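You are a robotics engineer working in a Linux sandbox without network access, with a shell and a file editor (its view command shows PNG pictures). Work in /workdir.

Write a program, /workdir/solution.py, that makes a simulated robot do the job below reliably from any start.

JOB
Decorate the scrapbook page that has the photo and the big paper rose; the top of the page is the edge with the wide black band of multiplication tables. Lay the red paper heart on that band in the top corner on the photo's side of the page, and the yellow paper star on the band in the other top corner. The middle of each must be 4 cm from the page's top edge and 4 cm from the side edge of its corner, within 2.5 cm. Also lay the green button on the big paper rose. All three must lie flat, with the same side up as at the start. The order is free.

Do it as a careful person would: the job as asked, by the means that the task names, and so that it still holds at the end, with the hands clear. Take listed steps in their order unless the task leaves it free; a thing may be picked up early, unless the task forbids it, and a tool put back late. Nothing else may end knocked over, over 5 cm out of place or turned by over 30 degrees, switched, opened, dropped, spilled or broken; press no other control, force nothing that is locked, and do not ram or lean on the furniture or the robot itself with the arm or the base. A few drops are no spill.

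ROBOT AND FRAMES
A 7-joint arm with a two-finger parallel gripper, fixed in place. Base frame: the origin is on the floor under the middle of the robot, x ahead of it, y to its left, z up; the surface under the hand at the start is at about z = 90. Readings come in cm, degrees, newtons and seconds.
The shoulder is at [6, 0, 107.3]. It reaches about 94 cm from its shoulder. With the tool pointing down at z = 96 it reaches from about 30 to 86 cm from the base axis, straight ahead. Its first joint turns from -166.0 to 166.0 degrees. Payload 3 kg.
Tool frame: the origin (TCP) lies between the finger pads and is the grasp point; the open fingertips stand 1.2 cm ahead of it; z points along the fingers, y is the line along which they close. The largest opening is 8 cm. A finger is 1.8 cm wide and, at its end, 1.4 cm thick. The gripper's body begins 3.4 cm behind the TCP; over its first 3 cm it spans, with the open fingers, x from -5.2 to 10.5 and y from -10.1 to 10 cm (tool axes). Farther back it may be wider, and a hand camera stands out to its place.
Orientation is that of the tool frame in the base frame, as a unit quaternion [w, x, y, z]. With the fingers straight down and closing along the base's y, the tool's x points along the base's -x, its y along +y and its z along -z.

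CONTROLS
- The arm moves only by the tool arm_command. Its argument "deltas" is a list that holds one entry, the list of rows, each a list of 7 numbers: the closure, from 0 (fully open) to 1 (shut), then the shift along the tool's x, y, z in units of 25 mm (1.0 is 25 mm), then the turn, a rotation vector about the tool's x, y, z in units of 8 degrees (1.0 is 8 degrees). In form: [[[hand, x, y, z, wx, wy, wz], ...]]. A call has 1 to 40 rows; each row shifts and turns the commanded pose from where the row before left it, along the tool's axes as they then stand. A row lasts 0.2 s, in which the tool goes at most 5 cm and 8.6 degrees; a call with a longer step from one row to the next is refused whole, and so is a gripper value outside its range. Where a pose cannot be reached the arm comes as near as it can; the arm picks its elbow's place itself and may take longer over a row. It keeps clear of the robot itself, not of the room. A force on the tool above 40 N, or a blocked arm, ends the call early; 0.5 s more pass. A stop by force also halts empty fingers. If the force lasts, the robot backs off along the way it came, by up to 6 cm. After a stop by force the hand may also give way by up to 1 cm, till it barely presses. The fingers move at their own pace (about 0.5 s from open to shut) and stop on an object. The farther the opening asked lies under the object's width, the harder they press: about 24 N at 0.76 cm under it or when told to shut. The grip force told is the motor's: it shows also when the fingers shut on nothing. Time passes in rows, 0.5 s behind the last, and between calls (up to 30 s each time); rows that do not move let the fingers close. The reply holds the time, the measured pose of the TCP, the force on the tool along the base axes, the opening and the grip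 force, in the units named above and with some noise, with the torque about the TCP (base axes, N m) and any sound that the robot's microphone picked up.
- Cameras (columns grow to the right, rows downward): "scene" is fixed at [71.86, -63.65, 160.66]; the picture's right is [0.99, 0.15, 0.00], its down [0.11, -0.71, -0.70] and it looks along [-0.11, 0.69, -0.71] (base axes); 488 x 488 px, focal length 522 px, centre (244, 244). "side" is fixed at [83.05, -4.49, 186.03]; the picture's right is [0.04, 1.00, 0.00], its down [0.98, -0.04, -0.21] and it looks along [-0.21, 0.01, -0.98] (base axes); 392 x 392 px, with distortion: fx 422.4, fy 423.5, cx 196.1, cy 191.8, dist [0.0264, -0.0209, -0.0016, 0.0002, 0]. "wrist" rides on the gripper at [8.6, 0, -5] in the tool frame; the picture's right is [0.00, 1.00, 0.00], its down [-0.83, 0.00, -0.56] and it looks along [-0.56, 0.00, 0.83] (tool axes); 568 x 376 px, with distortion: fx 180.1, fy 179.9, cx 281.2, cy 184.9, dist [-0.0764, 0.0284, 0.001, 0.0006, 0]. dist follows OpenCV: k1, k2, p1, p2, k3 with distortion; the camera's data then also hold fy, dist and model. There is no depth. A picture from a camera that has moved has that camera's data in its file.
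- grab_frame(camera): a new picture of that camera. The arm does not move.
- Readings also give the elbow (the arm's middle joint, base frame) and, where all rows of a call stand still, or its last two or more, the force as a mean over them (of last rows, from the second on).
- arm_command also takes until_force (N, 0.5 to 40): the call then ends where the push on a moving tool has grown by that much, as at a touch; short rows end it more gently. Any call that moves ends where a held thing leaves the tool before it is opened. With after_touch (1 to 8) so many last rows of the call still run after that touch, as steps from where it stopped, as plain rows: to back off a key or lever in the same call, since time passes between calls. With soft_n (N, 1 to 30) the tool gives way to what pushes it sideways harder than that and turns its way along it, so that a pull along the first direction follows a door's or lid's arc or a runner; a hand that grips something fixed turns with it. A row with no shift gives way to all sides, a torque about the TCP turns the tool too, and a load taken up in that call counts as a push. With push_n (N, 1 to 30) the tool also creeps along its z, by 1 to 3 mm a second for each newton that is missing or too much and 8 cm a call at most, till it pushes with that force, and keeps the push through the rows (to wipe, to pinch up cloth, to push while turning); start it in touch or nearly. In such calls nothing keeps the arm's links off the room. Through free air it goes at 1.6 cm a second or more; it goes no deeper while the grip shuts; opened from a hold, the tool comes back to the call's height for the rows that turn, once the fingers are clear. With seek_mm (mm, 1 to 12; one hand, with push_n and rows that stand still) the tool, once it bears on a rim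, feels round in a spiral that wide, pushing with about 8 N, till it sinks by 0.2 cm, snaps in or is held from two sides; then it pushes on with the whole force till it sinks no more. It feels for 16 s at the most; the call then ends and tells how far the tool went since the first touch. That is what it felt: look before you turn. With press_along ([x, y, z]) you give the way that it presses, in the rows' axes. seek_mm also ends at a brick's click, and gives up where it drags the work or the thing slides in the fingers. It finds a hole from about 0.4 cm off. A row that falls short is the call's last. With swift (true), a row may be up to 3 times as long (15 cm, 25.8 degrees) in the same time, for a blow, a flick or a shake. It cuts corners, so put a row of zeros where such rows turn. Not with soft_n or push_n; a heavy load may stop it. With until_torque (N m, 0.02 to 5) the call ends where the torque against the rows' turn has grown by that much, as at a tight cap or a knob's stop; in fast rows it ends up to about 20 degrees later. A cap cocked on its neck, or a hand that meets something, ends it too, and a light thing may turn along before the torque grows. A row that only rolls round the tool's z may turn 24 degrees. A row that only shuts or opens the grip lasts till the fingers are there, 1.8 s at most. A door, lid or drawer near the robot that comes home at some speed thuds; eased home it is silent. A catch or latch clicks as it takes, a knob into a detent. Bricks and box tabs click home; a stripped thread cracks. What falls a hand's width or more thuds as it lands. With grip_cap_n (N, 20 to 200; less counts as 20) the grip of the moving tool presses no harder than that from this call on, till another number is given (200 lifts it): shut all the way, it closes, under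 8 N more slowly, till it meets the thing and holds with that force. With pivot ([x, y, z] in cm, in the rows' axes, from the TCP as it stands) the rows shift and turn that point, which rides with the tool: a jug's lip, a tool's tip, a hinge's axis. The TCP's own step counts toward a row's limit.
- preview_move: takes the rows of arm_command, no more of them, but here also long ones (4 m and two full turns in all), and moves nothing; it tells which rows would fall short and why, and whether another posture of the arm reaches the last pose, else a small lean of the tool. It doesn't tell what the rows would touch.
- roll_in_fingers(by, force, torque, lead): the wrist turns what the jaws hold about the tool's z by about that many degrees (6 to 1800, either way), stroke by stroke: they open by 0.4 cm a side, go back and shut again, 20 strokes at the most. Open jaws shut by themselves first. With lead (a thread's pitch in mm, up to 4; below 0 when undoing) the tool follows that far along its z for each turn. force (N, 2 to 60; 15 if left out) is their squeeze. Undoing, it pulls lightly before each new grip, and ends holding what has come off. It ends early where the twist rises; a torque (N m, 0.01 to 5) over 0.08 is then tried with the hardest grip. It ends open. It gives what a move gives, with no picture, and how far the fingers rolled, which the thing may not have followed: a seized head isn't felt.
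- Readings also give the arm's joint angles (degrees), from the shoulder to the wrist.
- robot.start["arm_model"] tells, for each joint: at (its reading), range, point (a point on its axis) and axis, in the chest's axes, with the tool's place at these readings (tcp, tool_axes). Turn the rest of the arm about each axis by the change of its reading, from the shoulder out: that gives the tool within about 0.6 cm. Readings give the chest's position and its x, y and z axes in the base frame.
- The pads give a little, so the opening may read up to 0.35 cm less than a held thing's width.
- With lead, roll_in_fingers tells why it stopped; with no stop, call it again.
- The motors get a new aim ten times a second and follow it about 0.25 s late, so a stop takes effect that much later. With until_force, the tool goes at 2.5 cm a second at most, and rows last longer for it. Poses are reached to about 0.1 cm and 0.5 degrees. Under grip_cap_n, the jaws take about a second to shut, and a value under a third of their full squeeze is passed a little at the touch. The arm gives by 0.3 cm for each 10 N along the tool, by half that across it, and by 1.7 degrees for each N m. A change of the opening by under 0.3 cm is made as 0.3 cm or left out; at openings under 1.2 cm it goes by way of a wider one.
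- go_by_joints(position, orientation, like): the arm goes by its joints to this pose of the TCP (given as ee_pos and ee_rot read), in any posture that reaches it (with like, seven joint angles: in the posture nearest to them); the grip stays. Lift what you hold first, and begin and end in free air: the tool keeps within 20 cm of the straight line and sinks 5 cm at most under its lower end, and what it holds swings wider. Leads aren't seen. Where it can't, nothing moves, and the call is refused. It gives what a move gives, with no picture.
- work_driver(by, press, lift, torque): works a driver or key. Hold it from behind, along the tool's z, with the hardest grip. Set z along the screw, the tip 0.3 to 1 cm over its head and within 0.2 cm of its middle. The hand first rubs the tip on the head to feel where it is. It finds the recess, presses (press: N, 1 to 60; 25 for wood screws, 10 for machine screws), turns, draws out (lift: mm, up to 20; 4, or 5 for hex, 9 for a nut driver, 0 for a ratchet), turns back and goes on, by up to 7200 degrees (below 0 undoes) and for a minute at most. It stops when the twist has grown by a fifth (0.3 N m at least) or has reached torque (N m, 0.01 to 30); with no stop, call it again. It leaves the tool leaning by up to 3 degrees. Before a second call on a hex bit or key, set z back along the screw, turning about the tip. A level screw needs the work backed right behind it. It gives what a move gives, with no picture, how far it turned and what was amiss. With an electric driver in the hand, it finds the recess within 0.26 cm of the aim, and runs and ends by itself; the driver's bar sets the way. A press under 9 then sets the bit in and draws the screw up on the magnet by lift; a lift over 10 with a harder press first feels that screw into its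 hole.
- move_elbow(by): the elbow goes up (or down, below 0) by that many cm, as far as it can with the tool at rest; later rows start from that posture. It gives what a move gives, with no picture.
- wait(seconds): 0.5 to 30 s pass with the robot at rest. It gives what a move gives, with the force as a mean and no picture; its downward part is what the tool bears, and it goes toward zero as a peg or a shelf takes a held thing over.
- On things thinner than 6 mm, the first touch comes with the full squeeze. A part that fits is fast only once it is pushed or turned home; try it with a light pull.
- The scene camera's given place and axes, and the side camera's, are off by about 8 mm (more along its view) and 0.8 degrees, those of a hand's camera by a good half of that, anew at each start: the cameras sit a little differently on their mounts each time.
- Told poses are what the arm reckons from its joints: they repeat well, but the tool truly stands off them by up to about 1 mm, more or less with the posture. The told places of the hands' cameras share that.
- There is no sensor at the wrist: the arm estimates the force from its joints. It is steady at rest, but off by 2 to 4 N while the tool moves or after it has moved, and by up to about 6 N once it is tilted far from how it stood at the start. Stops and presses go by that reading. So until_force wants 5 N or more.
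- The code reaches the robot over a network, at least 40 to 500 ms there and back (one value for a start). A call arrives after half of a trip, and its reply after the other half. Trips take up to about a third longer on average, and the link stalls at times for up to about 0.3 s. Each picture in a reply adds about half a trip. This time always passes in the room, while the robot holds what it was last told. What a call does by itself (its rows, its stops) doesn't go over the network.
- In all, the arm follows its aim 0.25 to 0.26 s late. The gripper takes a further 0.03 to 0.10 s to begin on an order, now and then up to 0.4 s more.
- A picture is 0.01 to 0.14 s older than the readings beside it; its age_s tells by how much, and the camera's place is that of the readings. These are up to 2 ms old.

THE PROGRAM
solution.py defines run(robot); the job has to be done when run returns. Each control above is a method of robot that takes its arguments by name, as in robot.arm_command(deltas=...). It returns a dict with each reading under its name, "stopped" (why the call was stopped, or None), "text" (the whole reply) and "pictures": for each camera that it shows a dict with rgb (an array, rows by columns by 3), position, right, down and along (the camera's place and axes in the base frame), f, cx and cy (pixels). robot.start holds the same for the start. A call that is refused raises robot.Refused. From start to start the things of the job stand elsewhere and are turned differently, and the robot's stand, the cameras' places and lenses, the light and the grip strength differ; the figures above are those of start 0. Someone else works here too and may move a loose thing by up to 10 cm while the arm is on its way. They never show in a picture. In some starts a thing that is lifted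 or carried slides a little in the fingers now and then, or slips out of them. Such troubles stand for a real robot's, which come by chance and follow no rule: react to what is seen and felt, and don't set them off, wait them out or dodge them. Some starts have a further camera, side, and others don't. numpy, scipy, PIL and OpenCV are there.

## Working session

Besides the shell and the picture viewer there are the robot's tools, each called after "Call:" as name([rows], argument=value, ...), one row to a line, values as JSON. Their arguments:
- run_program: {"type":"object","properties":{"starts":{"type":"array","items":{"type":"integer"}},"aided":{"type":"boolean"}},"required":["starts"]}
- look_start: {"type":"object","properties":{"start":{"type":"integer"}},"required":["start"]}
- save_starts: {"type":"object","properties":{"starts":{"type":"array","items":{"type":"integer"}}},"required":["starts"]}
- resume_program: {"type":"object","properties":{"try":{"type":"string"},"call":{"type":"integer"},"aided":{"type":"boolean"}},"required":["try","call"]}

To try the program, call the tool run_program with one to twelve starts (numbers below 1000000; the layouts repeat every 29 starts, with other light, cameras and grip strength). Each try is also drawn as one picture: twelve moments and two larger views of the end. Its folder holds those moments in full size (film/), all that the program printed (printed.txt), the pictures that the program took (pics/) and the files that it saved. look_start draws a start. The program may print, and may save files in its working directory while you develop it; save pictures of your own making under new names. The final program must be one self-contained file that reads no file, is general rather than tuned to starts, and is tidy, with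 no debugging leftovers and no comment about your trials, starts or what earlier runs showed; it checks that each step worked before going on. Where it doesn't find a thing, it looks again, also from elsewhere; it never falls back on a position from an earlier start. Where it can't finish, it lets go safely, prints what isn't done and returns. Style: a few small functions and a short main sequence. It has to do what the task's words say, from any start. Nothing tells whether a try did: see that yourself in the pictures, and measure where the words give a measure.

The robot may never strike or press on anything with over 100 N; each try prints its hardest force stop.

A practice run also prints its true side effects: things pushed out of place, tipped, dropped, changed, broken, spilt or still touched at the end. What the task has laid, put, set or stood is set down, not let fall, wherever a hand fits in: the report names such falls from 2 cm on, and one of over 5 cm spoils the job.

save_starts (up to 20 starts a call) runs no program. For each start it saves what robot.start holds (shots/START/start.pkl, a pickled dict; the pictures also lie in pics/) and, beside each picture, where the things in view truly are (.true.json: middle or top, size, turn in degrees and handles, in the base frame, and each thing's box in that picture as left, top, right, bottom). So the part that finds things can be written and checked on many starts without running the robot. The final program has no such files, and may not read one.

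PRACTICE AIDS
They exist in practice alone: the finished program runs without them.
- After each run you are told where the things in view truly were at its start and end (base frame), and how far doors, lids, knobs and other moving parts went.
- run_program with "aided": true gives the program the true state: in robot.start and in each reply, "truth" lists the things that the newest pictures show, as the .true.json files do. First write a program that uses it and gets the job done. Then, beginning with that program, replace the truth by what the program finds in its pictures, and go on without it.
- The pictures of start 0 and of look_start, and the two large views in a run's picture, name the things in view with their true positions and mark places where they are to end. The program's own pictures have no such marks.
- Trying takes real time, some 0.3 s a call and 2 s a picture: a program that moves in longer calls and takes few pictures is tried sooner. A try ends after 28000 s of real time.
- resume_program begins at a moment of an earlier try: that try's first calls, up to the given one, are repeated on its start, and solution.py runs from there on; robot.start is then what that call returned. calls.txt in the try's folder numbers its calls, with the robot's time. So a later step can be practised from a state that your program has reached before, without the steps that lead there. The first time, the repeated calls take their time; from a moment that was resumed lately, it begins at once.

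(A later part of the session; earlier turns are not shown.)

```bash
cd /workdir && cat parts/e_room.py parts/f_plan.py
```

```text
# ---------------------------------------------------------------- what stands on the counter

def stereo(a, b, cell=0.17, half=40):
    """The height that view a sees along each ray, laid out by where the ray meets the counter."""
    base = (b.place - a.place)[:2]
    span, height, axes = np.linalg.norm(base), a.place[2] - COUNTER, turning(bearing(base))
    points = level(a.place[:2] + lattice(half, cell)[..., ::-1] @ axes.T)
    least = -int(0.85 * span / cell)
    count = 16 * int(np.ceil((1.8 * span / cell - least) / 16))
    images, shown = [], []
    for view in (a, b):
        image, mask = view.sample(points)
        image = (255 * np.sqrt(image / 255) * mask[..., None]).astype(np.uint8)
        images.append(cv2.copyMakeBorder(image, 0, 0, count, count, cv2.BORDER_CONSTANT))
        shown.append(ndimage.binary_erosion(mask, iterations=4))
    matcher = cv2.StereoSGBM_create(least, count, 5, P1=300, P2=3000, disp12MaxDiff=1, preFilterCap=31,
                                    uniquenessRatio=8, speckleWindowSize=150, speckleRange=1,
                                    mode=cv2.STEREO_SGBM_MODE_HH4)
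    shift = matcher.compute(*images)[:, count:-count] / 16
    valid = (shift >= least) & shown[0]
    for tried in (shift, 0, 0.35 * span / cell, 0.7 * span / cell):
        partner = np.clip(np.indices(shift.shape)[1] - tried, 0, len(shift) - 1).astype(int)
        valid &= np.take_along_axis(shown[1], partner, 1)
    shift = np.maximum(shift, least) * cell
    return np.where(valid, height * shift / (span + shift), np.nan).astype(np.float32), axes / cell


class Room:
    """Votes for free and for taken space over the counter; what was never seen counts as taken."""
    CELL, HALF, ROOMY = 0.3, 72, 2.4
    LAYERS = np.r_[-2, 2:60]

    def __init__(self, centre):
        self.corner, size = centre - self.HALF, round(2 * self.HALF / self.CELL)
        self.free, self.taken = np.zeros((2, len(self.LAYERS), size, size), np.int16)

    def add(self, views):
        for a in views:
            for b in views:
                if 6 < np.linalg.norm(a.place - b.place) < 11 and abs(a.place[2] - b.place[2]) < 0.5:
                    self.vote(a.place, *stereo(a, b))
        solid = (self.taken >= 3) & (5 * self.taken >= 4 * self.free)
        self.ground = ndimage.minimum_filter(ndimage.uniform_filter(np.float32(solid[0]), 11) > 0.5, 5)
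        solid[1:] |= np.logical_and.accumulate((solid | (self.free < 2))[1:], 0)
        top = (solid * np.int8(self.LAYERS[:, None, None])).max(0)
        self.measure(self.trimmed(ndimage.grey_closing(ndimage.median_filter(top, 3), 5), views))

    def vote(self, camera, seen, to_pixels, size=240):
        i, j = np.clip((camera[:2] - self.corner) / self.CELL - size / 2, 0, self.free.shape[1] - size).astype(int)
        offset = self.corner + self.CELL * np.array([i, j]) - camera[:2]
        for k, height in enumerate(self.LAYERS * self.CELL):
            spread = to_pixels.T / (1 - height / (camera[2] - COUNTER))
            warp = np.column_stack([self.CELL * spread[:, ::-1], spread @ offset + len(seen) // 2])
            above = cv2.warpAffine(seen, warp, (size, size), flags=cv2.INTER_NEAREST | cv2.WARP_INVERSE_MAP,
                                   borderValue=np.nan) - height
            self.free[k, i:i + size, j:j + size] += above < 0
            self.taken[k, i:i + size, j:j + size] += (above >= 0) & (above < 1.5)

    def trimmed(self, top, views):
        """Stereo widens tall things, so their rims are cut back where the views disagree in brightness."""
        points = level(self.corner) + self.CELL * np.dstack([*np.indices(top.shape), top + 0.5])
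        colours, shown = map(np.array, zip(*(view.sample(points) for view in views)))
        spread = np.ma.array(colours.max(-1), mask=~shown).std(0).filled(0)
        lower = ndimage.grey_erosion(top, 7)
        return ndimage.median_filter(np.where((self.CELL * (top - lower) > 8) & (spread > 30), lower, top), 3)

    def measure(self, top):
        """The signed distance from what stands on the counter, layer by layer."""
        self.distance = np.full((self.LAYERS[-1] + 10,) + top.shape, self.ROOMY, np.float32)
        for k in self.LAYERS[2:]:
            outside, inside = (cv2.distanceTransform(np.uint8(part), cv2.DIST_L2, cv2.DIST_MASK_PRECISE)
                               for part in (top < k, top >= k))
            aside = self.CELL * np.where(top < k, outside - 0.5, 0.5 - inside)
            for up in range(8):
                away = np.hypot(np.maximum(aside, 0), up * self.CELL) if up else aside
                self.distance[k + up] = np.minimum(self.distance[k + up], away)
        self.distance[:3] = self.distance[3]

    def clearance(self, points):
        """The least distance of each set of points from the things on the counter."""
        cells = np.moveaxis((points - level(self.corner)) / self.CELL, -1, 0)[[2, 0, 1]]
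        return ndimage.map_coordinates(self.distance, cells, order=1, mode="nearest").min(-1)

    def bears(self, xy):
        """Whether the counter was seen at these places, well away from its edge."""
        return ndimage.map_coordinates(self.ground, np.moveaxis((xy - self.corner) / self.CELL, -1, 0), order=0)


# ---------------------------------------------------------------- planning

# grips: (x, y, direction, width) of the lines across a piece on which the jaws can hold it.
# goal: in page coordinates. sure: the likeness from which a match counts.
Piece = namedtuple("Piece", "name shape radius period hue hue_range chroma sure grips goal tolerance")
CORNER = PAGE_HALF - 4
PIECES = [
    Piece("heart", heart_shape, 2.1, 360, -10, 12, 0.45, 0.77,
          [(-0.24, 0.41, 135, 3.5), (-0.24, -0.41, -135, 3.5), (-0.66, 0, 90, 4.0)], (-CORNER, CORNER), 1.2),
    Piece("star", star_shape, 2.1, 72, 46, 12, 0.4, 0.7,
          [(*(0.65 * unit(a)), a + 90, 4.0) for a in range(0, 360, 72)], (-CORNER, -CORNER), 1.2),
    Piece("button", button_shape, 0.95, 1, 122, 38, 0.09, 0.74,
          [(0, 0, a, 1.9) for a in range(0, 180, 10)], (-3.3, -1.25), 0.8),
]

# pose: where the fingertips touch down. width: what the jaws then close on, or None for a press from above.
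Hold = namedtuple("Hold", "pose opening width risk")
CARRY_MARGIN, LOW_LIFT, HIGH_LIFT = 0.8, 1.4, 2.8


def slab(profile, half_width, step):
    """Points on the faces of a part of the hand, from its (x, z) profile in the tool frame."""
    corners = np.array(profile + profile[:1], float)
    rim = np.vstack([np.linspace(a, b, int(np.linalg.norm(b - a) / step) + 1, endpoint=False)
                     for a, b in zip(corners, corners[1:])])
    return [(x, y, z) for x, z in rim for y in np.linspace(-half_width, half_width, int(2 * half_width / step) + 2)]


HAND = np.array(slab([(-1.9, -3.4), (1.9, -3.4), (2.7, -10.5), (-2.7, -10.5)], 10.1, 1.3)
                + slab([(-5.2, -4.4), (-2.5, -4.4), (-2.5, -8.2), (-5.2, -8.2)], 1.6, 1.3)
                + slab([(9.6, -5), (11, -7), (9, -8.3), (7.6, -6.3)], 1.25, 1.3)
                + slab([(3, -8.5), (8, -6.8)], 0.5, 1.3)
                + [(*(radius * unit(a)), z) for a in range(0, 360, 20)
                   for radius, z in ((4.4, -10.5), (4.4, -12.5), (4.4, -15), (9, -16))]
                + [(x, -y, z) for x in (-2.5, 0, 2.5) for y in (6.5, 9.2) for z in (-11, -15)])


def hand_points(pose, opening):
    fingers = [(x, side * (opening / 2 + y), z) for side in (-1, 1) for x in (-0.9, 0.9)
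               for y, z in ((0, 1.2), (1.4, 1.2), (1.4, -0.5), (2.6, -2), (0, -2))]
    return pose[:3] + np.vstack([HAND, fingers]) @ tool_axes(*pose[3:]).T


def touch_pose(xy, height, yaw, tilt, aside=0.0):
    """The pose that puts the fingertips' lowest edge at xy, or a point of it that far aside."""
    tip = np.array([-0.9 * np.sign(tilt), aside, 1.2])
    return np.array([*(level(xy, height) - tool_axes(yaw, tilt) @ tip), yaw, tilt])


def yaws(xy, first, step):
    return [yaw for yaw in np.arange(first % step - 360, 360, step) if abs(wrist_turn(xy, yaw)) <= 1]


def pinches(piece, found, tilts):
    """A tilted pad meets a flat piece with its corner only, so the aim allows for that wedge."""
    for x, y, direction, width in piece.grips:
        middle = found.centre + turning(found.angle) @ (x, y)
        for yaw in yaws(middle, found.angle + direction - 90, 180):
            for tilt in tilts:
                wedge = 0.18 / np.tan(np.radians(2 * tilt)) if tilt else 0
                yield Hold(touch_pose(middle + wedge * unit(yaw), 0, yaw, tilt), width + 1.2, width, (tilt / 30) ** 2)


def presses(found):
    """One fingertip of the open hand on top of the piece; the nearer to its middle, the surer."""
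    for yaw, tilt, aside in product(yaws(found.centre, 0, 4), range(-15, 16, 5), (-5.6, -4.7, 4.7, 5.6)):
        for along in (-0.6, 0, 0.6) if tilt else (-1.4, -0.7, 0, 0.7, 1.4):
            off_middle = np.hypot(max(abs(along) - (0 if tilt else 0.9), 0), max(abs(aside) - 5.4, 0))
            yield Hold(touch_pose(found.centre + along * unit(yaw), THICKNESS, yaw, tilt, aside), 8, None,
                       (tilt / 30) ** 2 + 2 * off_middle ** 2)


def litter_map(piece, found, views):
    """A function that tells where other flat things lie on the dark counter."""
    patch = lattice(45, 0.25)
    bright = mosaic(views, level(found.centre + patch, THICKNESS / 2)).max(-1) > 105
    bright &= ~ndimage.binary_dilation(piece.shape(patch @ turning(found.angle)), iterations=2)
    bright = ndimage.binary_opening(bright, iterations=1).astype(np.float32)
    return lambda xy: ndimage.map_coordinates(bright, np.moveaxis((xy - found.centre + 45) / 0.25, -1, 0), order=1)


def cheapest_way(links, toll, start, end_cost):
    """The cost and the nodes of the best way through a net whose nodes take a toll for each cm."""
    costs, before = dijkstra(links.multiply(toll).tocsr(), indices=start, return_predecessors=True)
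    nodes = [np.argmin(costs + end_cost)]
    while before[nodes[0]] >= 0:
        nodes.insert(0, before[nodes[0]])
    return np.min(costs + end_cost), nodes


def net(nodes, reach):
    tree = KDTree(nodes)
    return tree.sparse_distance_matrix(tree, reach, output_type="coo_matrix")


class Planner:
    """Finds moves for a piece: each is a hold and the route that the hand follows from there."""
    BARRED = 10000

    def __init__(self, piece, found, goal, room, litter, tried):
        self.piece, self.found, self.goal = piece, found, goal
        self.room, self.litter, self.tried = room, litter, tried
        self.footprint = lattice(0.8 * piece.radius, 0.4 * piece.radius).reshape(-1, 2)

    def moves(self, margin):
        """An upright carry to the goal if there is one, else a shift into the open, else a tilted carry."""
        return chain(self.carries([0]), islice(self.shifts(margin), 50), self.carries([-20, 20]))

    def ranked(self, holds, margin):
        """(cost, hold) for the holds that keep the margin, the best first."""
        options = []
        for hold in holds:
            clearance = self.room.clearance(hand_points(hold.pose, hold.opening))
            if clearance >= margin and within_reach(hold.pose):
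                soles = np.array([(x, side * (hold.opening / 2 + y), 1.2) for side in (-1, 1)
                                  for x in (-0.9, 0, 0.9) for y in (-0.3, 0.5, 1.4)])
                soles = hold.pose[:3] + soles @ tool_axes(*hold.pose[3:]).T
                repeats = sum(np.all(abs(hold.pose - pose) < (1, 1, 1, 12, 4)) for pose in self.tried)
                options.append((3 * np.exp(-1.5 * clearance) + 3 * self.litter(soles[:, :2]).mean() + repeats
                                + hold.risk + 0.3 * wrist_turn(hold.pose, hold.pose[3]) ** 4, hold))
        return sorted(options, key=lambda option: option[0])

    def clearances(self, pose, opening, steps, load=()):
        """The clearance of the hand, and of the points of its load, when shifted by each of the steps."""
        points = np.vstack([hand_points(pose, opening), *(pose[:3] + point for point in load)])
        return self.room.clearance(points + level(steps, -COUNTER)[:, None])

    def carries(self, tilts):
        for _, hold in self.ranked(pinches(self.piece, self.found, tilts), CARRY_MARGIN)[:5]:
            route = self.route_to_goal(hold)
            if route:
                yield hold, route

    def route_to_goal(self, hold):
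        """A low route that stays over bare, level ground where it can, as a piece may slip on the way."""
        way, steps = self.goal - self.found.centre, lattice(70, 1).reshape(-1, 2)
        steps = steps[np.hypot(*steps.T) + np.hypot(*(steps - way).T) < np.hypot(*way) + 20]
        turns = range(-180, 181, 15)
        nodes = np.array([(*step, 0, turn, 0) for turn in turns for step in steps])
        load = [(*(self.piece.radius * unit(a)), -1.2) for a in range(0, 360, 30)]
        low, high = (np.concatenate([self.clearances(hold.pose + (0, 0, lift, turn, 0), hold.opening, steps, load)
                                     for turn in turns]) for lift in (LOW_LIFT, HIGH_LIFT))
        poses = hold.pose + nodes
        under = self.found.centre + nodes[:, None, :2] + self.footprint
        toll = (1 + 3 * self.litter(under).mean(1) + 12 * (1 - self.room.bears(under).mean(1))
                + 6 * np.exp(-1.5 * high) + (low < CARRY_MARGIN))
        toll[(high < CARRY_MARGIN - 0.3) | (abs(wrist_turn(poses.T, poses[:, 3])) > 1)] = self.BARRED
        arrived = [np.hypot(*(node[:2] - way)) < 0.75 and within_reach(pose) for node, pose in zip(nodes, poses)]
        cost, path = cheapest_way(net(nodes / (1, 1, 1, 7.5, 1), 2.3), toll, abs(nodes).sum(1).argmin(),
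                                  np.where(arrived & (low > 1.5), 0, np.inf))
        if cost >= self.BARRED:
            return None
        route = poses[path + path[-1:]]
        route[-1, :2] = self.goal + turning(nodes[path[-1], 3]) @ (hold.pose[:2] - self.found.centre)
        route[:, 2] += np.where(ndimage.minimum_filter1d(low[path + path[-1:]], 3) < CARRY_MARGIN, HIGH_LIFT, LOW_LIFT)
        return list(route)

    def distance_to_open_ground(self, steps, cover):
        """How far each step leaves the piece from a bare place where an upright grasp has room and reach."""
        spots, upright = self.found.centre + steps, list(pinches(self.piece, self.found, [0]))
        space = np.sort([self.clearances(hold.pose, hold.opening, steps)
                         for hold in upright[::1 + len(upright) // 12]], 0)[-2]
        good = (space > 1.5) & (cover < 0.05) & self.room.bears(spots) & (stretch(spots) < 77)
        return KDTree(spots[good]).query(spots)[0]

    def shifts(self, margin):
        """Short moves towards open ground: the button is slid under a fingertip, paper is held with a tilt."""
        steps = lattice(14, 0.5).reshape(-1, 2)
        spots, start, links = self.found.centre + steps, len(steps) // 2, net(steps, 1.2)
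        cover = self.litter(spots[:, None] + self.footprint).mean(1)
        left = self.distance_to_open_ground(steps, cover)
        end_cost = np.where(left < left[start] - 0.4, left + (left > 0) + 0.04 * np.hypot(*(spots - self.goal).T), np.inf)
        slid = self.piece.shape is button_shape
        tilts = -30, -25, -20, -10, 0, 10, 20, 25, 30, 35
        options = self.ranked(presses(self.found) if slid else pinches(self.piece, self.found, tilts), margin)
        for first in range(0, min(len(options), 120), 40):
            plans = []
            for cost, hold in options[first:first + 40]:
                pose = raised(hold.pose, 0 if slid else 0.5)
                clearance = self.clearances(pose, hold.opening, steps)
                toll = 0.08 + 0.5 * np.exp(-2 * clearance) + 0.7 * cover
                toll[(clearance < margin) | ~self.room.bears(spots)] = self.BARRED
                way_cost, path = cheapest_way(links, toll, start, end_cost)
                if way_cost < self.BARRED / 2:
                    plans.append((cost + way_cost, hold, [pose + (*step, 0, 0, 0) for step in steps[path]]))
            yield from (plan[1:] for plan in sorted(plans, key=lambda plan: plan[0]))
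```

```bash
cd /workdir && cat parts/g_survey.py parts/h_main.py dbg.py mk.sh sumlog.sh
```

```text
# ---------------------------------------------------------------- looking around

class Survey:
    """All that the hand camera has seen so far."""
    STATIONS = [(-1, -1), (-1, 0), (-1, 1), (0, 1), (0, 0), (0, -1), (1, -1), (1, 0), (1, 1)]
    ALL_ROUND = [-90, -45, 0, 45, 90, 135, 180, 180, 135]

    def __init__(self, arm):
        self.arm, self.scans, self.room, self.page, self.mount = arm, [], None, None, np.zeros(6)
        self.paper, self.left_at = None, {}
        pictures = arm.robot.start["pictures"]
        self.fixed_cameras = [name for name in pictures if name != "wrist"]
        place, axes = measured_pose(arm.robot.start)
        self.camera = (pictures["wrist"]["position"] - place) @ axes

    def look(self):
        view = self.arm.look()
        view.mount(self.mount)
        return view.balance(self.paper) if self.page else view

    def overviews(self):
        views = [self.arm.look(camera) for camera in self.fixed_cameras]
        return [view.balance(paper_colour([view], self.page)) for view in views] if self.page else views

    def go_to_view(self, xy, wish):
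        for turn in sorted(range(-90, 181, 45), key=lambda turn: abs(turn - wish)):
            yaw = bearing(xy) + turn
            pose = np.array([*(level(xy, 28) - tool_axes(yaw, 22) @ self.camera), yaw, 22])
            way = abs(wrist_turn(pose, yaw)) <= 1 and self.arm.way_over(pose)
            if way:
                return self.arm.move(*way)
        return False

    def scan(self, centre):
        """Look down from nine places around the centre; till the page is known, also calibrate."""
        self.arm.open_to(0.5)
        wishes = [(0, 90, -45)[len(self.scans) % 3]] * 9 if self.page else self.ALL_ROUND
        views = [self.look() for station, wish in zip(self.STATIONS, wishes)
                 if self.go_to_view(centre + 8.5 * turning(bearing(centre)) @ station, wish)]
        if len(views) < 3:
            return None
        if self.page:
            self.room.add(views)
            self.scans.append((centre, views))
        else:
            self.mount = calibrate(views, centre)
        return views

    def search(self, hints, find, sure):
        """Scan around one hint after another, then over the rest of the counter, till find succeeds."""
        looked = []
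        towards = bearing(self.page.centre if self.page else self.arm.pose())
        elsewhere = [far * unit(towards + turn) for turn in (0, 28, -28, 56, -56) for far in (45, 70)]
        for _ in range(10):
            spot = next((spot for spot in chain(hints(), elsewhere) if np.linalg.norm(spot) < 90
                         and all(np.linalg.norm(spot - other) > 6 for other in looked)), None)
            if spot is None:
                break
            looked.append(spot)
            views = self.scan(spot)
            found = views and find(views, spot)
            if found and found.likeness > sure:
                return found, views
        return None, None

    def locate_page(self):
        def hints():
            if self.page:
                yield self.page.centre - 8 * self.page.axes[:, 0]
            for view in self.overviews():
                page = find_page([view], np.array([30, 0]), 75)
                if page.likeness > 0.55:
                    yield page.centre - 8 * page.axes[:, 0]

        page, views = self.search(hints, lambda views, spot: find_page(views, spot, 25), 0.62)
        if page and not self.page:
            self.paper, self.room = paper_colour(views, page), Room(page.centre)
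            views = [view.balance(self.paper) for view in views]
            self.room.add(views)
            self.scans.append((page.centre, views))
        self.page = page or self.page
        return views

    def locate(self, piece):
        def hints():
            if piece.name in self.left_at:
                yield self.left_at[piece.name]
            seen = (find_piece(piece, views, centre, 36) for centre, views in self.scans[:-6:-1])
            yield from (found.centre for found in seen if found.likeness > piece.sure)
            seen = [find_piece(piece, [view], 0.7 * self.page.centre, 40) for view in self.overviews()]
            seen += [find_piece(piece, [view], centre, 36) for centre, views in self.scans[-2:] for view in views[::2]]
            yield from (found.centre for found in sorted(seen, key=lambda found: -found.likeness)
                        if found.likeness > piece.sure - 0.1)

        return self.search(hints, lambda views, spot: find_near(piece, views, spot, 6), piece.sure)

    def goal(self, piece):
        return self.page.centre + self.page.axes @ piece.goal

    def missing(self):
        """The pieces that a new look at the page doesn't show in their places."""
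        views = self.locate_page()
        return [piece for piece in PIECES
                if not (views and self.in_place(piece, find_near(piece, views, self.goal(piece), 2)))]

    def in_place(self, piece, found):
        return found.likeness > 0.55 and np.linalg.norm(found.centre - self.goal(piece)) < piece.tolerance


# ---------------------------------------------------------------- the job

def transfer(arm, hold, route):
    """From above the piece: take hold, follow the route and let go. Returns what went wrong, if anything."""
    if not arm.touch_down(hold.pose):
        return "the hand didn't get down to it"
    if hold.width is None:
        pressed = [raised(pose, arm.pose()[2] - hold.pose[2] - 0.45) for pose in route]
        return None if arm.move(*pressed, step=0.3, until_force=18) else "the slide was stopped"
    arm.open_to(hold.width - (0.45 if hold.pose[4] else 0.9))
    trouble = None
    if not arm.holds(hold.width):
        trouble = "the jaws missed it"
    elif not (arm.move(route[0], step=0.4) and arm.move(*route[1:], step=1, until_force=12)):
        trouble = "the hand met something" if arm.holds(hold.width) else "it slipped"
    if arm.holds(hold.width):
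        pose = arm.pose()
        if not arm.touch_down(raised(pose, hold.pose[2] - pose[2])):
            trouble = "it couldn't be set down there"
        arm.move(raised(arm.pose(), 0.12))
    arm.open_to(hold.opening)
    return trouble


def bring(arm, survey, piece):
    """Work the piece towards its place, with a new look before each move."""
    tried, before, margins = [], None, [0, -0.25, -0.5]
    for _ in range(12):
        found, views = survey.locate(piece)
        if not found:
            return print(f"The {piece.name} is nowhere to be seen.")
        if survey.in_place(piece, found):
            return None
        goal = survey.goal(piece)
        planner = Planner(piece, found, goal, survey.room, litter_map(piece, found, views), tried)
        plans = ((arm.way_over(raised(hold.pose, 6), hold.pose, *route[::3], route[-1]), hold, route)
                 for hold, route in planner.moves(margins[0]))
        way, hold, route = next((plan for plan in plans if plan[0]), [None] * 3)
        if not way:
            margins.pop(0)
            if not margins:
                return print(f"There is no clear way to move the {piece.name}.")
            survey.scan((found.centre + 2 * goal) / 3)
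            continue
        arm.open_to(hold.opening)
        settled = before is not None and np.linalg.norm(found.centre - before) < 0.4
        before, trouble = found.centre, "the hand met something above it"
        if arm.move(*way) and arm.move(raised(hold.pose, 6), until_force=10):
            seen = find_piece(piece, [survey.look()], found.centre, 3)
            trouble = "it isn't seen where it lay"
            if settled or (seen.likeness > 0.5 and np.linalg.norm(seen.centre - found.centre) < 0.7):
                tried.append(hold.pose)
                trouble = transfer(arm, hold, route)
                survey.left_at[piece.name] = found.centre + (arm.pose() - hold.pose)[:2]
        arm.rise()
        if trouble:
            print(f"Moving the {piece.name}: {trouble}.")
        elif np.linalg.norm(route[-1][:2] - goal) < 1 and hold.width:
            return None
    return None


def run(robot):
    arm = Arm(robot)
    survey = Survey(arm)
    arm.rise()
    if not survey.locate_page():
        return print("Not done: the page is nowhere to be seen.")
    missing = PIECES
    for _ in range(3):
        for piece in missing:
            bring(arm, survey, piece)
        missing = survey.missing()
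        if not missing:
            return print("The heart, the star and the button lie in their places.")
    return print("Not in its place: " + ", ".join(piece.name for piece in missing))


# ======== debug tail
import pickle as _pk, time as _tm
_OUT=open('log.txt','w'); _T={}; _S=[]; _N=[0]
def _log(*x): print(*x,file=_OUT,flush=True)
np.set_printoptions(precision=2,suppress=True,linewidth=200)
def _tr(n):
    t=_T.get({'heart':'paper heart','star':'paper star'}.get(n,n))
    if not t: return None
    q=np.array(t['centre'][:2]); return q-.2*unit(t['yaw']+90) if n=='star' else q
def _pf(p):
    g=_SV[0].page; return np.r_[(p[:2]-g.centre)@g.axes,*([p[2]-90,p[3]-bearing(g.axes[:,0]),p[4]] if len(p)>2 else [])]
class _Proxy:
    def __init__(s,r): s._r=r
    def __getattr__(s,n):
        _N[0]+=n=='preview_move'
        if n=='Refused': return s._r.Refused
        if _N[0]>1500 or len(_S)>26: raise RuntimeError('debug cap')
        return getattr(s._r,n)
    def grab_frame(s,**k):
        r=s._r.grab_frame(**k); _T.update({t['name']:t for t in r.get('truth') or []}); return r
    def arm_command(s,**k):
        r=s._r.arm_command(**k); d=k.pop('deltas')[0]
        if r['ee_pos'][2]<105 or r['stopped'] or r['elbow'][2]<118: _log('     cmd',len(d),k,r['t'],r['ee_pos'],'w',r['gripper_width'],r['gripper_force'],'F',r['ft_force'],'elb',r['elbow'][2],(r['stopped'] or '')[:70])
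        return r
_SV=[None]
_scan=Survey.scan
def scan(s,c):
    _SV[0]=s; v=_scan(s,c); _log('scan',c,_pf(c) if s.page else '',len(v or []),'t',s.arm.reading['t'],'cpu',round(_tm.process_time()),'pv',_N[0],'pg',_T.get('scrapbook page',{}).get('centre',[0])[:2],_T.get('scrapbook page',{}).get('yaw')); _S.append((c,v and [dict(vars(x),clear=np.packbits(x.clear)) for x in v])); return v
Survey.scan=scan
_fp=find_piece
def find_piece(p,v,a,r,h=False):
    f=_fp(p,v,a,r,h); t=_tr(p.name); _log('  find',p.name,len(v),r,h,round(f.likeness,2),_pf(f.centre),round(f.angle),'err','' if t is None else f.centre-t); return f
_fg=find_page
def find_page(v,a,r):
    f=_fg(v,a,r); _log('  page',len(v),round(f.likeness,2),f.centre,round(bearing(f.axes[:,0]),1),round(np.linalg.det(f.axes))); return f
_tf=transfer
def transfer(arm,hold,route):
    _log('  TRANSFER',_pf(hold.pose),hold.width,'clr',round(_SV[0].room.clearance(hand_points(hold.pose,hold.opening)),2),'route',len(route),*map(_pf,route[::max(len(route)//3,1)]+route[-1:]),arm.reading['joint angles'])
    r=_tf(arm,hold,route); _log('  ->',r); return r
_td=Arm.touch_down
def touch_down(s,p):
    r=_td(s,p); _log('   touch',r,s.pose()-p); return r
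Arm.touch_down=touch_down
_run=run
def run(robot):
    try: _run(_Proxy(robot))
    finally:
        s=_SV[0]; _pk.dump((_S[-3:],s.room and (s.room.corner,s.room.top),s.page and tuple(s.page)),open('dump.pkl','wb'))

_m=Room.measure
def _measure(s,top): s.top=top; _m(s,top)
Room.measure=_measure
_mv=Arm.move
def _move(s,*t,**k):
    r=_mv(s,*t,**k)
    if not r and not s.reading['stopped']: _log('   SHORT',s.pose()-t[-1],s.reading['joint angles'],s.reading['text'][:200].replace('\n',' '))
    return r
Arm.move=_move
cat parts/[a-w]_*.py > core.py
if [ "$1" = final ]; then cp core.py solution.py; else cat core.py dbg.py > solution.py; fi
python -m pyflakes core.py 2>/dev/null; python -c "import ast;ast.parse(open('solution.py').read())"; wc -l core.py
for d in "$@"; do echo "== $d"; grep -v "cmd .*elb [0-9.]* $\|as much as was ask\|find .* \(36\|40\) False\|touch True\|-> None\|^  page 1" $d/log.txt | sed 's/ \[[-0-9., ]*,[-0-9., ]*\]$//; s/  */ /g' | cut -c1-200; done
```

Call:
run_program(starts=[4,9,19,13], aided=true)

```text
start 4: the program ran to its end; ended at 557 s after 510 calls; force stops 0; side effects: none; picture: runs/017_start4/film.png
truly, at the start (base frame, cm): paper heart middle [44.2, 41.7, 90.1], turned 176.0 degrees; scrapbook page middle [60.1, 60.1, 90.0], turned 135.0 degrees; paper star middle [45.5, 33.4, 90.1], turned -160.0 degrees; button middle [47.1, 71.4, 90.1], turned 100.0 degrees; paper rose middle [60.9, 57.8, 90.3], turned 135.0 degrees; buttons drawer middle [38.1, 26.9, 97.0], slid to 0.0 (shut 0.0, open 7.5); ruler middle [61.5, 4.9, 90.1], turned 138.0 degrees; studs drawer middle [38.1, 26.9, 92.0], slid to 0.0 (shut 0.0, open 7.5); gems drawer middle [32.5, 32.5, 97.0], slid to 0.0 (shut 0.0, open 7.5);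 trim chest middle [32.0, 32.0, 95.2], turned 135.0 degrees; spares drawer middle [32.5, 32.5, 92.0], slid to 0.0 (shut 0.0, open 7.5); tape runner middle [56.0, 30.2, 90.8], turned 57.0 degrees; tags drawer middle [26.9, 38.1, 97.0], slid to 0.0 (shut 0.0, open 7.5); script paper middle [68.8, 24.4, 92.3], its own corners [[75.5, 21.2, 92.4], [69.6, 31.7, 92.5], [62.2, 27.6, 92.1], [68.1, 17.1, 91.6]], 100% lying open; art brush middle [79.7, -11.0, 102.6], turned 153.0 degrees; art brush middle [79.4, -12.2, 102.6], turned -175.0 degrees
truly, at the end (base frame, cm): paper heart middle [44.3, 60.1, 90.2], turned 158.0 degrees; scrapbook page middle [60.1, 60.1, 90.0], turned 135.0 degrees; paper star middle [60.1, 44.1, 90.2], turned -160.0 degrees; button middle [58.7, 56.9, 90.7], turned 101.0 degrees; paper rose middle [60.9, 57.8, 90.4], turned 135.0 degrees; park photo middle [60.5, 66.4, 90.1], turned 135.0 degrees; clear cap middle [28.7, 76.5, 100.2], turned 83.0 degrees; pearl mist pump middle [28.7, 76.5, 100.3], slid to -0.0 (shut 0.0, open 0.5); curved paper scrap middle [33.1, 65.6, 90.2], turned 135.0 degrees; border punch lever middle [35.3, 81.9, 93.5], turned to -0.0 degrees (shut 0.0, open 14.0); checked paper scrap middle [31.2, 63.6, 90.2], turned 135.0 degrees; pearl mist bottle middle [28.7, 76.5, 94.6], turned 83.0 degrees; ink blending tool middle [45.3, 89.2, 95.6], turned 121.0 degrees; border punch middle [35.4, 81.7, 91.2], turned 125.0 degrees; tiny paper scrap middle [29.1, 58.2, 90.0], turned 135.0 degrees; large paper scrap middle [27.2, 66.4, 90.2], turned 135.0 degrees
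truly, parts that move: buttons drawer slides from 0 (shut) to 75 (open) mm: 0 at the start, 0 to 0 on the way, 0 at the end; studs drawer slides from 0 (shut) to 75 (open) mm: 0 at the start, 0 to 0 on the way, 0 at the end; gems drawer slides from 0 (shut) to 75 (open) mm: 0 at the start, 0 to 0 on the way, 0 at the end; spares drawer slides from 0 (shut) to 75 (open) mm: 0 at the start, 0 to 0 on the way, 0 at the end; tags drawer slides from 0 (shut) to 75 (open) mm: 0 at the start, 0 to 0 on the way, 0 at the end; pearl mist pump slides from 0 (shut) to 5 (open) mm: -0 at the start, -0 to -0 on the way, -0 at the end; border punch lever turns from 0 (shut) to 14 (open) degrees: -0 at the start, -0 to -0 on the way, -0 at the end; scraps drawer slides from 0 (shut) to 75 (open) mm: 0 at the start, 0 to 0 on the way, 0 at the end
Moving the heart: the jaws missed it.
The heart, the star and the button lie in their places.

start 9: the program ran to its end; ended at 508 s after 385 calls; force stops 0; side effects: none; picture: runs/017_start9/film.png
truly, at the start (base frame, cm): paper heart middle [40.8, 17.5, 90.1], turned 141.0 degrees; scrapbook page middle [60.1, 60.1, 90.0], turned 135.0 degrees; paper star middle [40.0, 43.8, 90.1], turned 41.0 degrees; button middle [47.2, 39.5, 90.1], turned 99.0 degrees; paper rose middle [60.9, 57.8, 90.3], turned 135.0 degrees; hole punch lever middle [15.9, 51.4, 95.8], turned to -0.0 degrees (shut 0.0, open 16.0); hole punch middle [15.2, 50.6, 91.9], turned 140.0 degrees; water glass middle [3.5, 60.1, 94.6], turned 135.0 degrees; tags drawer middle [26.9, 38.1, 97.0], slid to 0.0 (shut 0.0, open 7.5); scraps drawer middle [26.9, 38.1, 92.0], slid to 0.0 (shut 0.0, open 7.5); gems drawer middle [32.5, 32.5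, 97.0], slid to 0.0 (shut 0.0, open 7.5); trim chest middle [32.0, 32.0, 95.2], turned 135.0 degrees; tiny paper scrap middle [29.1, 58.2, 90.0], turned 135.0 degrees; lid of the black ink pad middle [13.2, 73.6, 91.3], turned -97.0 degrees; sponge middle [-5.7, 73.5, 91.6]; spares drawer middle [32.5, 32.5, 92.0], slid to 0.0 (shut 0.0, open 7.5)
truly, at the end (base frame, cm): paper heart middle [44.5, 60.1, 90.2], turned -159.0 degrees; scrapbook page middle [60.1, 60.1, 90.0], turned 135.0 degrees; paper star middle [60.0, 44.4, 90.2], turned 25.0 degrees; button middle [58.6, 57.0, 90.7], turned 99.0 degrees; paper rose middle [60.9, 57.8, 90.4], turned 135.0 degrees; park photo middle [60.6, 66.4, 90.1], turned 135.0 degrees; curved paper scrap middle [33.1, 65.6, 90.2], turned 135.0 degrees; border punch lever middle [35.3, 81.9, 93.5], turned to -0.0 degrees (shut 0.0, open 14.0); checked paper scrap middle [31.2, 63.6, 90.2], turned 135.0 degrees; pearl mist bottle middle [28.7, 76.5, 94.6], turned 83.0 degrees; ink blending tool middle [45.3, 89.2, 95.6], turned 121.0 degrees; border punch middle [35.4, 81.7, 91.2], turned 125.0 degrees; large paper scrap middle [27.2, 66.4, 90.2], turned 135.0 degrees; brown ink pad middle [46.0, 89.5, 91.0], turned 122.0 degrees; lid of the brown ink pad middle [46.0, 89.5, 90.6], turned 122.0 degrees; red checked paper scrap middle [23.6, 70.4, 90.2], turned 135.0 degrees
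truly, parts that move: hole punch lever turns from 0 (shut) to 16 (open) degrees: -0 at the start, -0 to -0 on the way, -0 at the end; tags drawer slides from 0 (shut) to 75 (open) mm: 0 at the start, 0 to 0 on the way, 0 at the end; scraps drawer slides from 0 (shut) to 75 (open) mm: 0 at the start, 0 to 0 on the way, 0 at the end; gems drawer slides from 0 (shut) to 75 (open) mm: 0 at the start, 0 to 0 on the way, 0 at the end; spares drawer slides from 0 (shut) to 75 (open) mm: 0 at the start, 0 to 0 on the way, 0 at the end; buttons drawer slides from 0 (shut) to 75 (open) mm: 0 at the start, 0 to 0 on the way, 0 at the end; studs drawer slides from 0 (shut) to 75 (open) mm: 0 at the start, 0 to 0 on the way, 0 at the end; pearl mist pump slides from 0 (shut) to 5 (open) mm: -0 at the start, -0 to -0 on the way, -0 at the end
Moving the heart: the jaws missed it.
Moving the button: the hand met something above it.
Moving the button: the hand met something above it.
The heart, the star and the button lie in their places.

start 19: the program ran to its end; ended at 471 s after 381 calls; force stops 0; side effects: none; picture: runs/017_start19/film.png
truly, at the start (base frame, cm): paper heart middle [52.9, -12.0, 90.1], turned -153.0 degrees; scrapbook page middle [75.0, -5.0, 90.0], turned 90.0 degrees; paper star middle [56.8, 7.7, 90.1], turned 89.0 degrees; button middle [33.8, 10.5, 90.1], turned 132.0 degrees; paper rose middle [73.9, -7.1, 90.3], turned 90.0 degrees; gems drawer middle [36.0, -5.0, 97.0], slid to 0.0 (shut 0.0, open 7.5); tags drawer middle [36.0, 2.9, 97.0], slid to 0.0 (shut 0.0, open 7.5); trim chest middle [35.4, -5.0, 95.2], turned 90.0 degrees; buttons drawer middle [36.0, -12.8, 97.0], slid to 0.0 (shut 0.0, open 7.5); spares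 drawer middle [36.0, -5.0, 92.0], slid to 0.0 (shut 0.0, open 7.5); scraps drawer middle [36.0, 2.9, 92.0], slid to 0.0 (shut 0.0, open 7.5); studs drawer middle [36.0, -12.8, 92.0], slid to 0.0 (shut 0.0, open 7.5); hole punch lever middle [37.5, 20.1, 95.8], turned to -0.0 degrees (shut 0.0, open 16.0); hole punch middle [36.5, 20.0, 91.9], turned 95.0 degrees; tiny paper scrap middle [51.7, 15.6, 90.0], turned 90.0 degrees; tape runner middle [50.9, -23.2, 90.8], turned 12.0 degrees
truly, at the end (base frame, cm): paper heart middle [63.3, 6.1, 90.2], turned -154.0 degrees; scrapbook page middle [74.7, -4.9, 90.0], turned 91.0 degrees; paper star middle [63.6, -16.2, 90.2], turned 88.0 degrees; button middle [71.6, -6.3, 90.7], turned 96.0 degrees; paper rose middle [73.7, -7.1, 90.4], turned 90.0 degrees; park photo middle [79.5, -0.7, 90.1], turned 91.0 degrees; curved paper scrap middle [59.8, 18.0, 90.2], turned 90.0 degrees; ink blending tool middle [85.1, 26.1, 95.6], turned 76.0 degrees; checked paper scrap middle [57.0, 18.0, 90.2], turned 90.0 degrees; clear cap middle [64.4, 28.8, 100.2], turned 38.0 degrees; border punch lever middle [72.8, 28.0, 93.5], turned to -0.0 degrees (shut 0.0, open 14.0); pearl mist pump middle [64.4, 28.8, 100.3], slid to -0.0 (shut 0.0, open 0.5); brown ink pad middle [85.8, 25.8, 91.0], turned 78.0 degrees; lid of the brown ink pad middle [85.8, 25.8, 90.6], turned 78.0 degrees; tiny paper scrap middle [51.7, 15.6, 90.0], turned 90.0 degrees; border punch middle [72.8, 27.8, 91.2], turned 80.0 degrees
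truly, parts that move: gems drawer slides from 0 (shut) to 75 (open) mm: 0 at the start, 0 to 0 on the way, 0 at the end; tags drawer slides from 0 (shut) to 75 (open) mm: 0 at the start, 0 to 0 on the way, 0 at the end; buttons drawer slides from 0 (shut) to 75 (open) mm: 0 at the start, 0 to 0 on the way, 0 at the end; spares drawer slides from 0 (shut) to 75 (open) mm: 0 at the start, 0 to 0 on the way, 0 at the end; scraps drawer slides from 0 (shut) to 75 (open) mm: 0 at the start, 0 to 0 on the way, 0 at the end; studs drawer slides from 0 (shut) to 75 (open) mm: 0 at the start, 0 to 0 on the way, 0 at the end; hole punch lever turns from 0 (shut) to 16 (open) degrees: -0 at the start, -0 to -0 on the way, -0 at the end; pearl mist pump slides from 0 (shut) to 5 (open) mm: -0 at the start, -0 to -0 on the way, -0 at the end
Moving the button: the slide was stopped.
Moving the button: the slide was stopped.
The heart, the star and the button lie in their places.

start 13: the program ran to its end; ended at 511 s after 370 calls; force stops 0; side effects: none; picture: runs/017_start13/film.png
truly, at the start (base frame, cm): paper heart middle [52.7, -3.0, 90.1], turned -68.0 degrees; scrapbook page middle [80.0, -5.0, 90.0], turned 90.0 degrees; paper star middle [47.7, -24.2, 90.1], turned -121.0 degrees; button middle [57.9, -10.5, 90.1], turned 53.0 degrees; paper rose middle [78.9, -7.2, 90.3], turned 90.0 degrees; buttons drawer middle [41.0, -12.9, 97.0], slid to 0.0 (shut 0.0, open 7.5); gems drawer middle [41.0, -5.0, 97.0], slid to 0.0 (shut 0.0, open 7.5); trim chest middle [40.3, -5.0, 95.2], turned 90.0 degrees; studs drawer middle [41.0, -12.9, 92.0], slid to 0.0 (shut 0.0, open 7.5); tags drawer middle [41.0, 2.9, 97.0], slid to 0.0 (shut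 0.0, open 7.5); spares drawer middle [41.0, -5.0, 92.0], slid to 0.0 (shut 0.0, open 7.5); scraps drawer middle [41.0, 2.9, 92.0], slid to 0.0 (shut 0.0, open 7.5); tape runner middle [55.9, -23.2, 90.8], turned 12.0 degrees; script paper middle [60.9, -36.4, 92.3], its own corners [[63.4, -43.4, 92.4], [66.7, -31.8, 92.5], [58.5, -29.5, 92.1], [55.2, -41.0, 91.6]], 100% lying open; hole punch lever middle [42.5, 20.1, 95.8], turned to -0.0 degrees (shut 0.0, open 16.0); ruler middle [42.0, -45.0, 90.1], turned 93.0 degrees
truly, at the end (base frame, cm): paper heart middle [68.9, 5.7, 90.2], turned -61.0 degrees; scrapbook page middle [80.3, -5.1, 90.0], turned 90.0 degrees; paper star middle [69.4, -16.6, 90.2], turned -129.0 degrees; button middle [76.6, -6.4, 90.7], turned 50.0 degrees; paper rose middle [79.2, -7.3, 90.4], turned 90.0 degrees; park photo middle [85.1, -1.0, 90.1], turned 90.0 degrees; curved paper scrap middle [64.8, 18.0, 90.2], turned 90.0 degrees; ink blending tool middle [90.1, 26.0, 95.6], turned 76.0 degrees; checked paper scrap middle [62.0, 17.9, 90.2], turned 90.0 degrees; clear cap middle [69.4, 28.8, 100.2], turned 38.0 degrees; pearl mist pump middle [69.4, 28.8, 100.3], slid to -0.0 (shut 0.0, open 0.5); border punch lever middle [77.8, 28.0, 93.5], turned to -0.0 degrees (shut 0.0, open 14.0); brown ink pad middle [90.8, 25.8, 91.0], turned 77.0 degrees; lid of the brown ink pad middle [90.8, 25.8, 90.6], turned 77.0 degrees; tiny paper scrap middle [56.7, 15.6, 90.0], turned 90.0 degrees; border punch middle [77.8, 27.7, 91.2], turned 80.0 degrees
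truly, parts that move: buttons drawer slides from 0 (shut) to 75 (open) mm: 0 at the start, 0 to 0 on the way, 0 at the end; gems drawer slides from 0 (shut) to 75 (open) mm: 0 at the start, 0 to 0 on the way, 0 at the end; studs drawer slides from 0 (shut) to 75 (open) mm: 0 at the start, 0 to 0 on the way, 0 at the end; tags drawer slides from 0 (shut) to 75 (open) mm: 0 at the start, 0 to 0 on the way, 0 at the end; spares drawer slides from 0 (shut) to 75 (open) mm: 0 at the start, 0 to 0 on the way, 0 at the end; scraps drawer slides from 0 (shut) to 75 (open) mm: 0 at the start, 0 to 0 on the way, 0 at the end; hole punch lever turns from 0 (shut) to 16 (open) degrees: -0 at the start, -0 to -0 on the way, -0 at the end; pearl mist pump slides from 0 (shut) to 5 (open) mm: -0 at the start, -0 to -0 on the way, -0 at the end
Moving the star: it slipped.
Moving the button: it slipped.
The heart, the star and the button lie in their places.
```

```bash
cd /workdir && sh sumlog.sh runs/017_start9 runs/017_start4
```

```text
== runs/017_start9
scan [54.62 54.55] 9 t 36.0 cpu 4 pv 16 pg [60.1, 60.1] 135.0
 page 9 0.83 [60.12 60.13] 45.0 1
scan [41.79 18.11] [-42.67 -16.77] 9 t 69.9 cpu 22 pv 25 pg [60.1, 60.1] 135.0
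 find heart 9 6 False 0.99 [-43.76 -16.57] 141 err [ 0.08 -0.02]
 find heart 9 6 True 0.96 [-43.69 -16.57] 141 err [0.13 0.03]
 find heart 1 3 False 0.96 [-43.8 -16.63] 141 err [ 0.09 -0.1 ]
 TRANSFER [-43.71 -17.07 1.47 95.61 -25. ] 4.0 clr 1.81 route 4 [-43.71 -17.07 1.97 95.61 -25. ] [-43.71 -17.78 1.97 95.61 -25. ] [-43.71 -18.49 1.97 95.61 -25. ] [-43.71 -19.19 1.97 95.61 -25. ] [-43
 -> the jaws missed it
scan [40.96 17.41] [-43.75 -16.68] 9 t 124.7 cpu 32 pv 35 pg [60.1, 60.1] 135.0
 find heart 9 6 False 0.18 [-35.53 -17.97] 228 err [ 0.68 -2.79]
 find heart 9 6 True 0.98 [-34.23 -15.55] 158 err [-0.11 -0.17]
 find heart 1 3 False 0.98 [-34.02 -15.53] 158 err [ 0.03 -0. ]
 TRANSFER [-34.01 -16.09 1.49 113.1 -30. ] 4.0 clr 1.57 route 6 [-34.01 -16.09 1.99 113.1 -30. ] [-34.71 -18.21 1.99 113.1 -30. ] [-34.71 -19.62 1.99 113.1 -30. ] [-34.71 -20.33 1.99 113.1 -30. ]
scan [49.38 21.39] [-34.98 -19.82] 9 t 190.8 cpu 42 pv 45 pg [60.1, 60.1] 135.0
 find heart 9 6 False 0.97 [-34.93 -19.76] 156 err [ 0.07 -0.04]
 find heart 9 6 True 0.91 [-34.91 -19.81] 156 err [ 0.12 -0.06]
 find heart 1 3 False 0.98 [-34.94 -19.8 ] 156 err [ 0.1 -0.07]
 TRANSFER [-34.7 -20.38 1.2 110.73 0. ] 4.0 clr 2.36 route 29 [-34.7 -20.38 2.6 110.73 0. ] [-26.22 -11.89 2.6 140.73 0. ] [-21.27 0.14 2.6 155.73 0. ] [-11.38 10.04 2.6 155.73 0. ] [-10.55 10.88 2.6 
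scan [40.18 43.54] [-25.83 2.36] 9 t 274.3 cpu 55 pv 55 pg [60.1, 60.1] 135.0
 find star 9 6 False 0.97 [-25.78 2.47] 59 err [0.01 0.01]
 find star 9 6 True 0.93 [-25.76 2.48] 58 err [0.01 0.03]
 find star 1 3 False 0.99 [-25.8 2.48] 59 err [-0.01 0.01]
 TRANSFER [-25.15 2.62 1.2 193.58 0. ] 4.0 clr 2.4 route 13 [-25.15 2.62 2.6 193.58 0. ] [-20.2 -2.32 2.6 178.58 0. ] [-14.54 -7.98 2.6 178.58 0. ] [-10.5 -11.17 2.6 178.58 0. ] [-10.5 -11.17 2.6 178.
scan [47.23 39.51] [-23.69 -5.47] 9 t 348.4 cpu 66 pv 65 pg [60.1, 60.1] 135.0
 find button 9 6 False 0.98 [-23.69 -5.5 ] 0 err [ 0.05 -0. ]
 find button 9 6 True 0.97 [-23.71 -5.54] 4 err [ 0.06 -0.04]
 SHORT [ 6.95 12.07 -0.02 -188.05 21.9 ] [38.4, 56.3, 12.7, 26.3, 5.4, 113.5, 46.6] t: 361.2 ee_pos: [54.2, 51.57, 109.98] ee_rot: [-0.19, -0.017, 0.982, -0.001] ft_force: [-1.4, 0.2, 0.1] torque: [-0
scan [47.25 39.5 ] [-23.69 -5.5 ] 9 t 384.9 cpu 77 pv 81 pg [60.1, 60.1] 135.0
 find button 9 6 False 0.97 [-23.69 -5.54] 4 err [ 0.08 -0.03]
 find button 9 6 True 0.96 [-23.65 -5.5 ] 1 err [0.07 0.02]
 SHORT [ 6.9 11.93 0.09 -192.3 22.14] [37.6, 56.8, 15.8, 25.6, 2.9, 114.1, 46.9] t: 397.7 ee_pos: [54.18, 51.4, 110.09] ee_rot: [-0.192, -0.019, 0.981, -0.002] ft_force: [-0.6, 1.6, 1.0] torque: [-0.1
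scan [47.28 39.47] [-23.69 -5.54] 9 t 418.7 cpu 88 pv 91 pg [60.1, 60.1] 135.0
 find button 9 6 False 0.95 [-23.68 -5.52] 2 err [ 0.07 -0.01]
 find button 9 6 True 0.94 [-23.65 -5.48] 2 err [0.06 0.04]
 find button 1 3 False 0.98 [-23.58 -5.62] 1 err [ 0.22 -0.01]
 TRANSFER [-23.68 -5.52 1.2 146.71 0. ] 1.9 clr 2.4 route 12 [-23.68 -5.52 2.6 146.71 0. ] [-15.19 -2.68 2.6 146.71 0. ] [ -8.12 -2.68 2.6 146.71 0. ] [ -3.3 -1.25 2.6 146.71 0. ]
scan [54.46 54.48] [-8. -0.] 9 t 507.5 cpu 100 pv 138 pg [60.1, 60.1] 135.0
 page 9 0.75 [60.14 60.13] 45.1 1
 find heart 9 2 False 0.98 [-10.93 11.02] 201 err [0.12 0.07]
 find heart 9 2 True 0.95 [-10.99 10.78] 203 err [ 0.24 -0.14]
 find star 9 2 False 0.97 [-11.23 -11.23] 43 err [0.08 0.02]
 find star 9 2 True 0.93 [-11.1 -11.06] 43 err [0.05 0.24]
 find button 9 2 False 0.71 [-3.23 -1.07] 2 err [0.01 0.09]
 find button 9 2 True 0.97 [-3.35 -1.06] 2 err [-0.08 0.01]
== runs/017_start4
scan [54.8 55.48] 9 t 34.0 cpu 4 pv 16 pg [60.1, 60.1] 135.0
 page 9 0.82 [60.1 60.1] 45.0 1
scan [44.29 41.74] [-24.16 -1.8 ] 9 t 61.8 cpu 19 pv 25 pg [60.1, 60.1] 135.0
 find heart 9 6 False 0.98 [-24.18 -1.78] 176 err [0.06 0.05]
 find heart 9 6 True 0.96 [-24.16 -1.8 ] 178 err [0.09 0.04]
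 find heart 1 3 False 0.98 [-24.17 -1.81] 176 err [0.1 0.02]
 TRANSFER [-24.33 -2.23 1.2 175.99 0. ] 3.5 clr 2.4 route 14 [-24.33 -2.23 2.6 175.99 0. ] [-18.67 3.43 2.6 175.99 0. ] [-15.13 6.97 2.6 175.99 0. ] [-11.6 10.5 2.6 175.99 0. ] [-11.3 10.7 2.6 175.99 
 -> the jaws missed it
scan [44.34 41.7 ] [-24.16 -1.86] 9 t 116.8 cpu 29 pv 35 pg [60.1, 60.1] 135.0
 find heart 9 6 False 0.42 [-22.11 -10. ] 212 err [-0.56 -0.81]
 find heart 9 6 True 0.14 [-22.93 -8.27] 134 err [-2.37 -0.17]
scan [52.14 38.16] [-21.14 -9.88] 9 t 150.4 cpu 37 pv 62 pg [60.1, 60.1] 135.0
 find heart 9 6 False 0.97 [-21.14 -9.89] 158 err [ 0.05 -0.04]
 find heart 9 6 True 0.98 [-21.13 -9.95] 157 err [ 0.1 -0.08]
 find heart 1 3 False 0.99 [-21.13 -9.92] 158 err [ 0.08 -0.06]
 TRANSFER [-20.88 -10.56 1.2 112.48 0. ] 4.0 clr 2.4 route 15 [-20.88 -10.56 2.6 112.48 0. ] [-17.34 0.05 2.6 112.48 0. ] [-13.8 7.83 2.6 112.48 0. ] [-10.9 10.54 2.6 112.48 0. ]
scan [45.52 33.6 ] [-29.05 -8.42] 9 t 224.7 cpu 48 pv 72 pg [60.1, 60.1] 135.0
 find star 9 6 False 0.93 [-29.05 -8.39] 2 err [0.06 0.03]
 find star 9 6 True 0.92 [-29.01 -8.35] 3 err [0.06 0.09]
 find star 1 3 False 0.99 [-29.06 -8.41] 2 err [0.07 0.01]
 TRANSFER [-29.77 -8.3 1.49 172.77 -30. ] 4.0 clr 1.15 route 5 [-29.77 -8.3 1.99 172.77 -30. ] [-28.71 -8.65 1.99 172.77 -30. ] [-27.65 -9. 1.99 172.77 -30. ] [-26.59 -9.36 1.99 172.77 -30. ] [-25.88 
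scan [48.94 35.56] [-25.24 -9.46] 9 t 290.6 cpu 59 pv 82 pg [60.1, 60.1] 135.0
 find star 9 6 False 0.94 [-25.27 -9.47] 2 err [0. 0.05]
 find star 9 6 True 0.95 [-25.26 -9.53] 0 err [0.05 0.01]
 find star 1 3 False 0.99 [-25.27 -9.48] 2 err [0. 0.04]
 TRANSFER [-24.8 -9.99 1.2 135.33 0. ] 4.0 clr 2.4 route 11 [-24.8 -9.99 2.6 135.33 0. ] [-20.55 -9.99 2.6 135.33 0. ] [-15.6 -10.7 2.6 135.33 0. ] [-10.66 -11.41 2.6 135.33 0. ] [-10.69 -11.61 2.6 13
scan [47.08 71.26] [-1.31 17.1 ] 9 t 394.6 cpu 69 pv 178 pg [60.1, 60.1] 135.0
 find button 9 6 False 0.95 [-1.19 17.23] 4 err [-0.02 0.04]
 find button 9 6 True 0.89 [-1.18 17.22] -2 err [-0.01 0.04]
 find button 1 3 False 0.95 [-1.21 17.18] 4 err [-0.01 -0.01]
 TRANSFER [-5.21 19.65 1.5 58.99 0. ] None clr 2.4 route 8 [-5.21 19.65 1.5 58.99 0. ] [-6.63 19.65 1.5 58.99 0. ] [-8.04 19.65 1.5 58.99 0. ] [-9.81 19.29 1.5 58.99 0. ] [-10.87 18.94 1.5 58.99 0. ]
scan [43.64 67.04] [-6.73 16.55] 9 t 466.5 cpu 85 pv 213 pg [60.1, 60.1] 135.0
 find button 9 6 False 0.93 [-6.68 16.61] 43 err [-0.07 0.12]
 find button 9 6 True 0.88 [-6.69 16.59] 42 err [-0.06 0.1 ]
 find button 1 3 False 0.96 [-6.68 16.46] 4 err [0.04 0.01]
 TRANSFER [-6.68 16.61 1.2 98.04 0. ] 1.9 clr 2.4 route 16 [-6.68 16.61 2.6 98.04 0. ] [-8.8 10.25 2.6 98.04 0. ] [-8.1 3.88 2.6 98.04 0. ] [-3.3 -1.25 2.6 98.04 0. ] [-3.3 -1.25 2.6 98.04 0. ]
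scan [54.44 54.44] [-8. -0.] 9 t 557.0 cpu 96 pv 261 pg [60.1, 60.1] 135.0
 page 9 0.75 [60.1 60.07] 45.3 1
 find heart 9 2 False 0.96 [-11.04 11.19] 157 err [ 0.08 -0.01]
 find heart 9 2 True 0.9 [-11.07 11. ] 158 err [ 0.2 -0.17]
 find star 9 2 False 0.95 [-11.23 -11.01] 1 err [0. 0.06]
 find star 9 2 True 0.95 [-11.1 -10.84] 2 err [-0.02 0.27]
 find button 9 2 False 0.6 [-3.18 -1.21] 3 err [0.03 0.06]
 find button 9 2 True 0.97 [-3.28 -1.23] 2 err [-0.03 -0.03]
```

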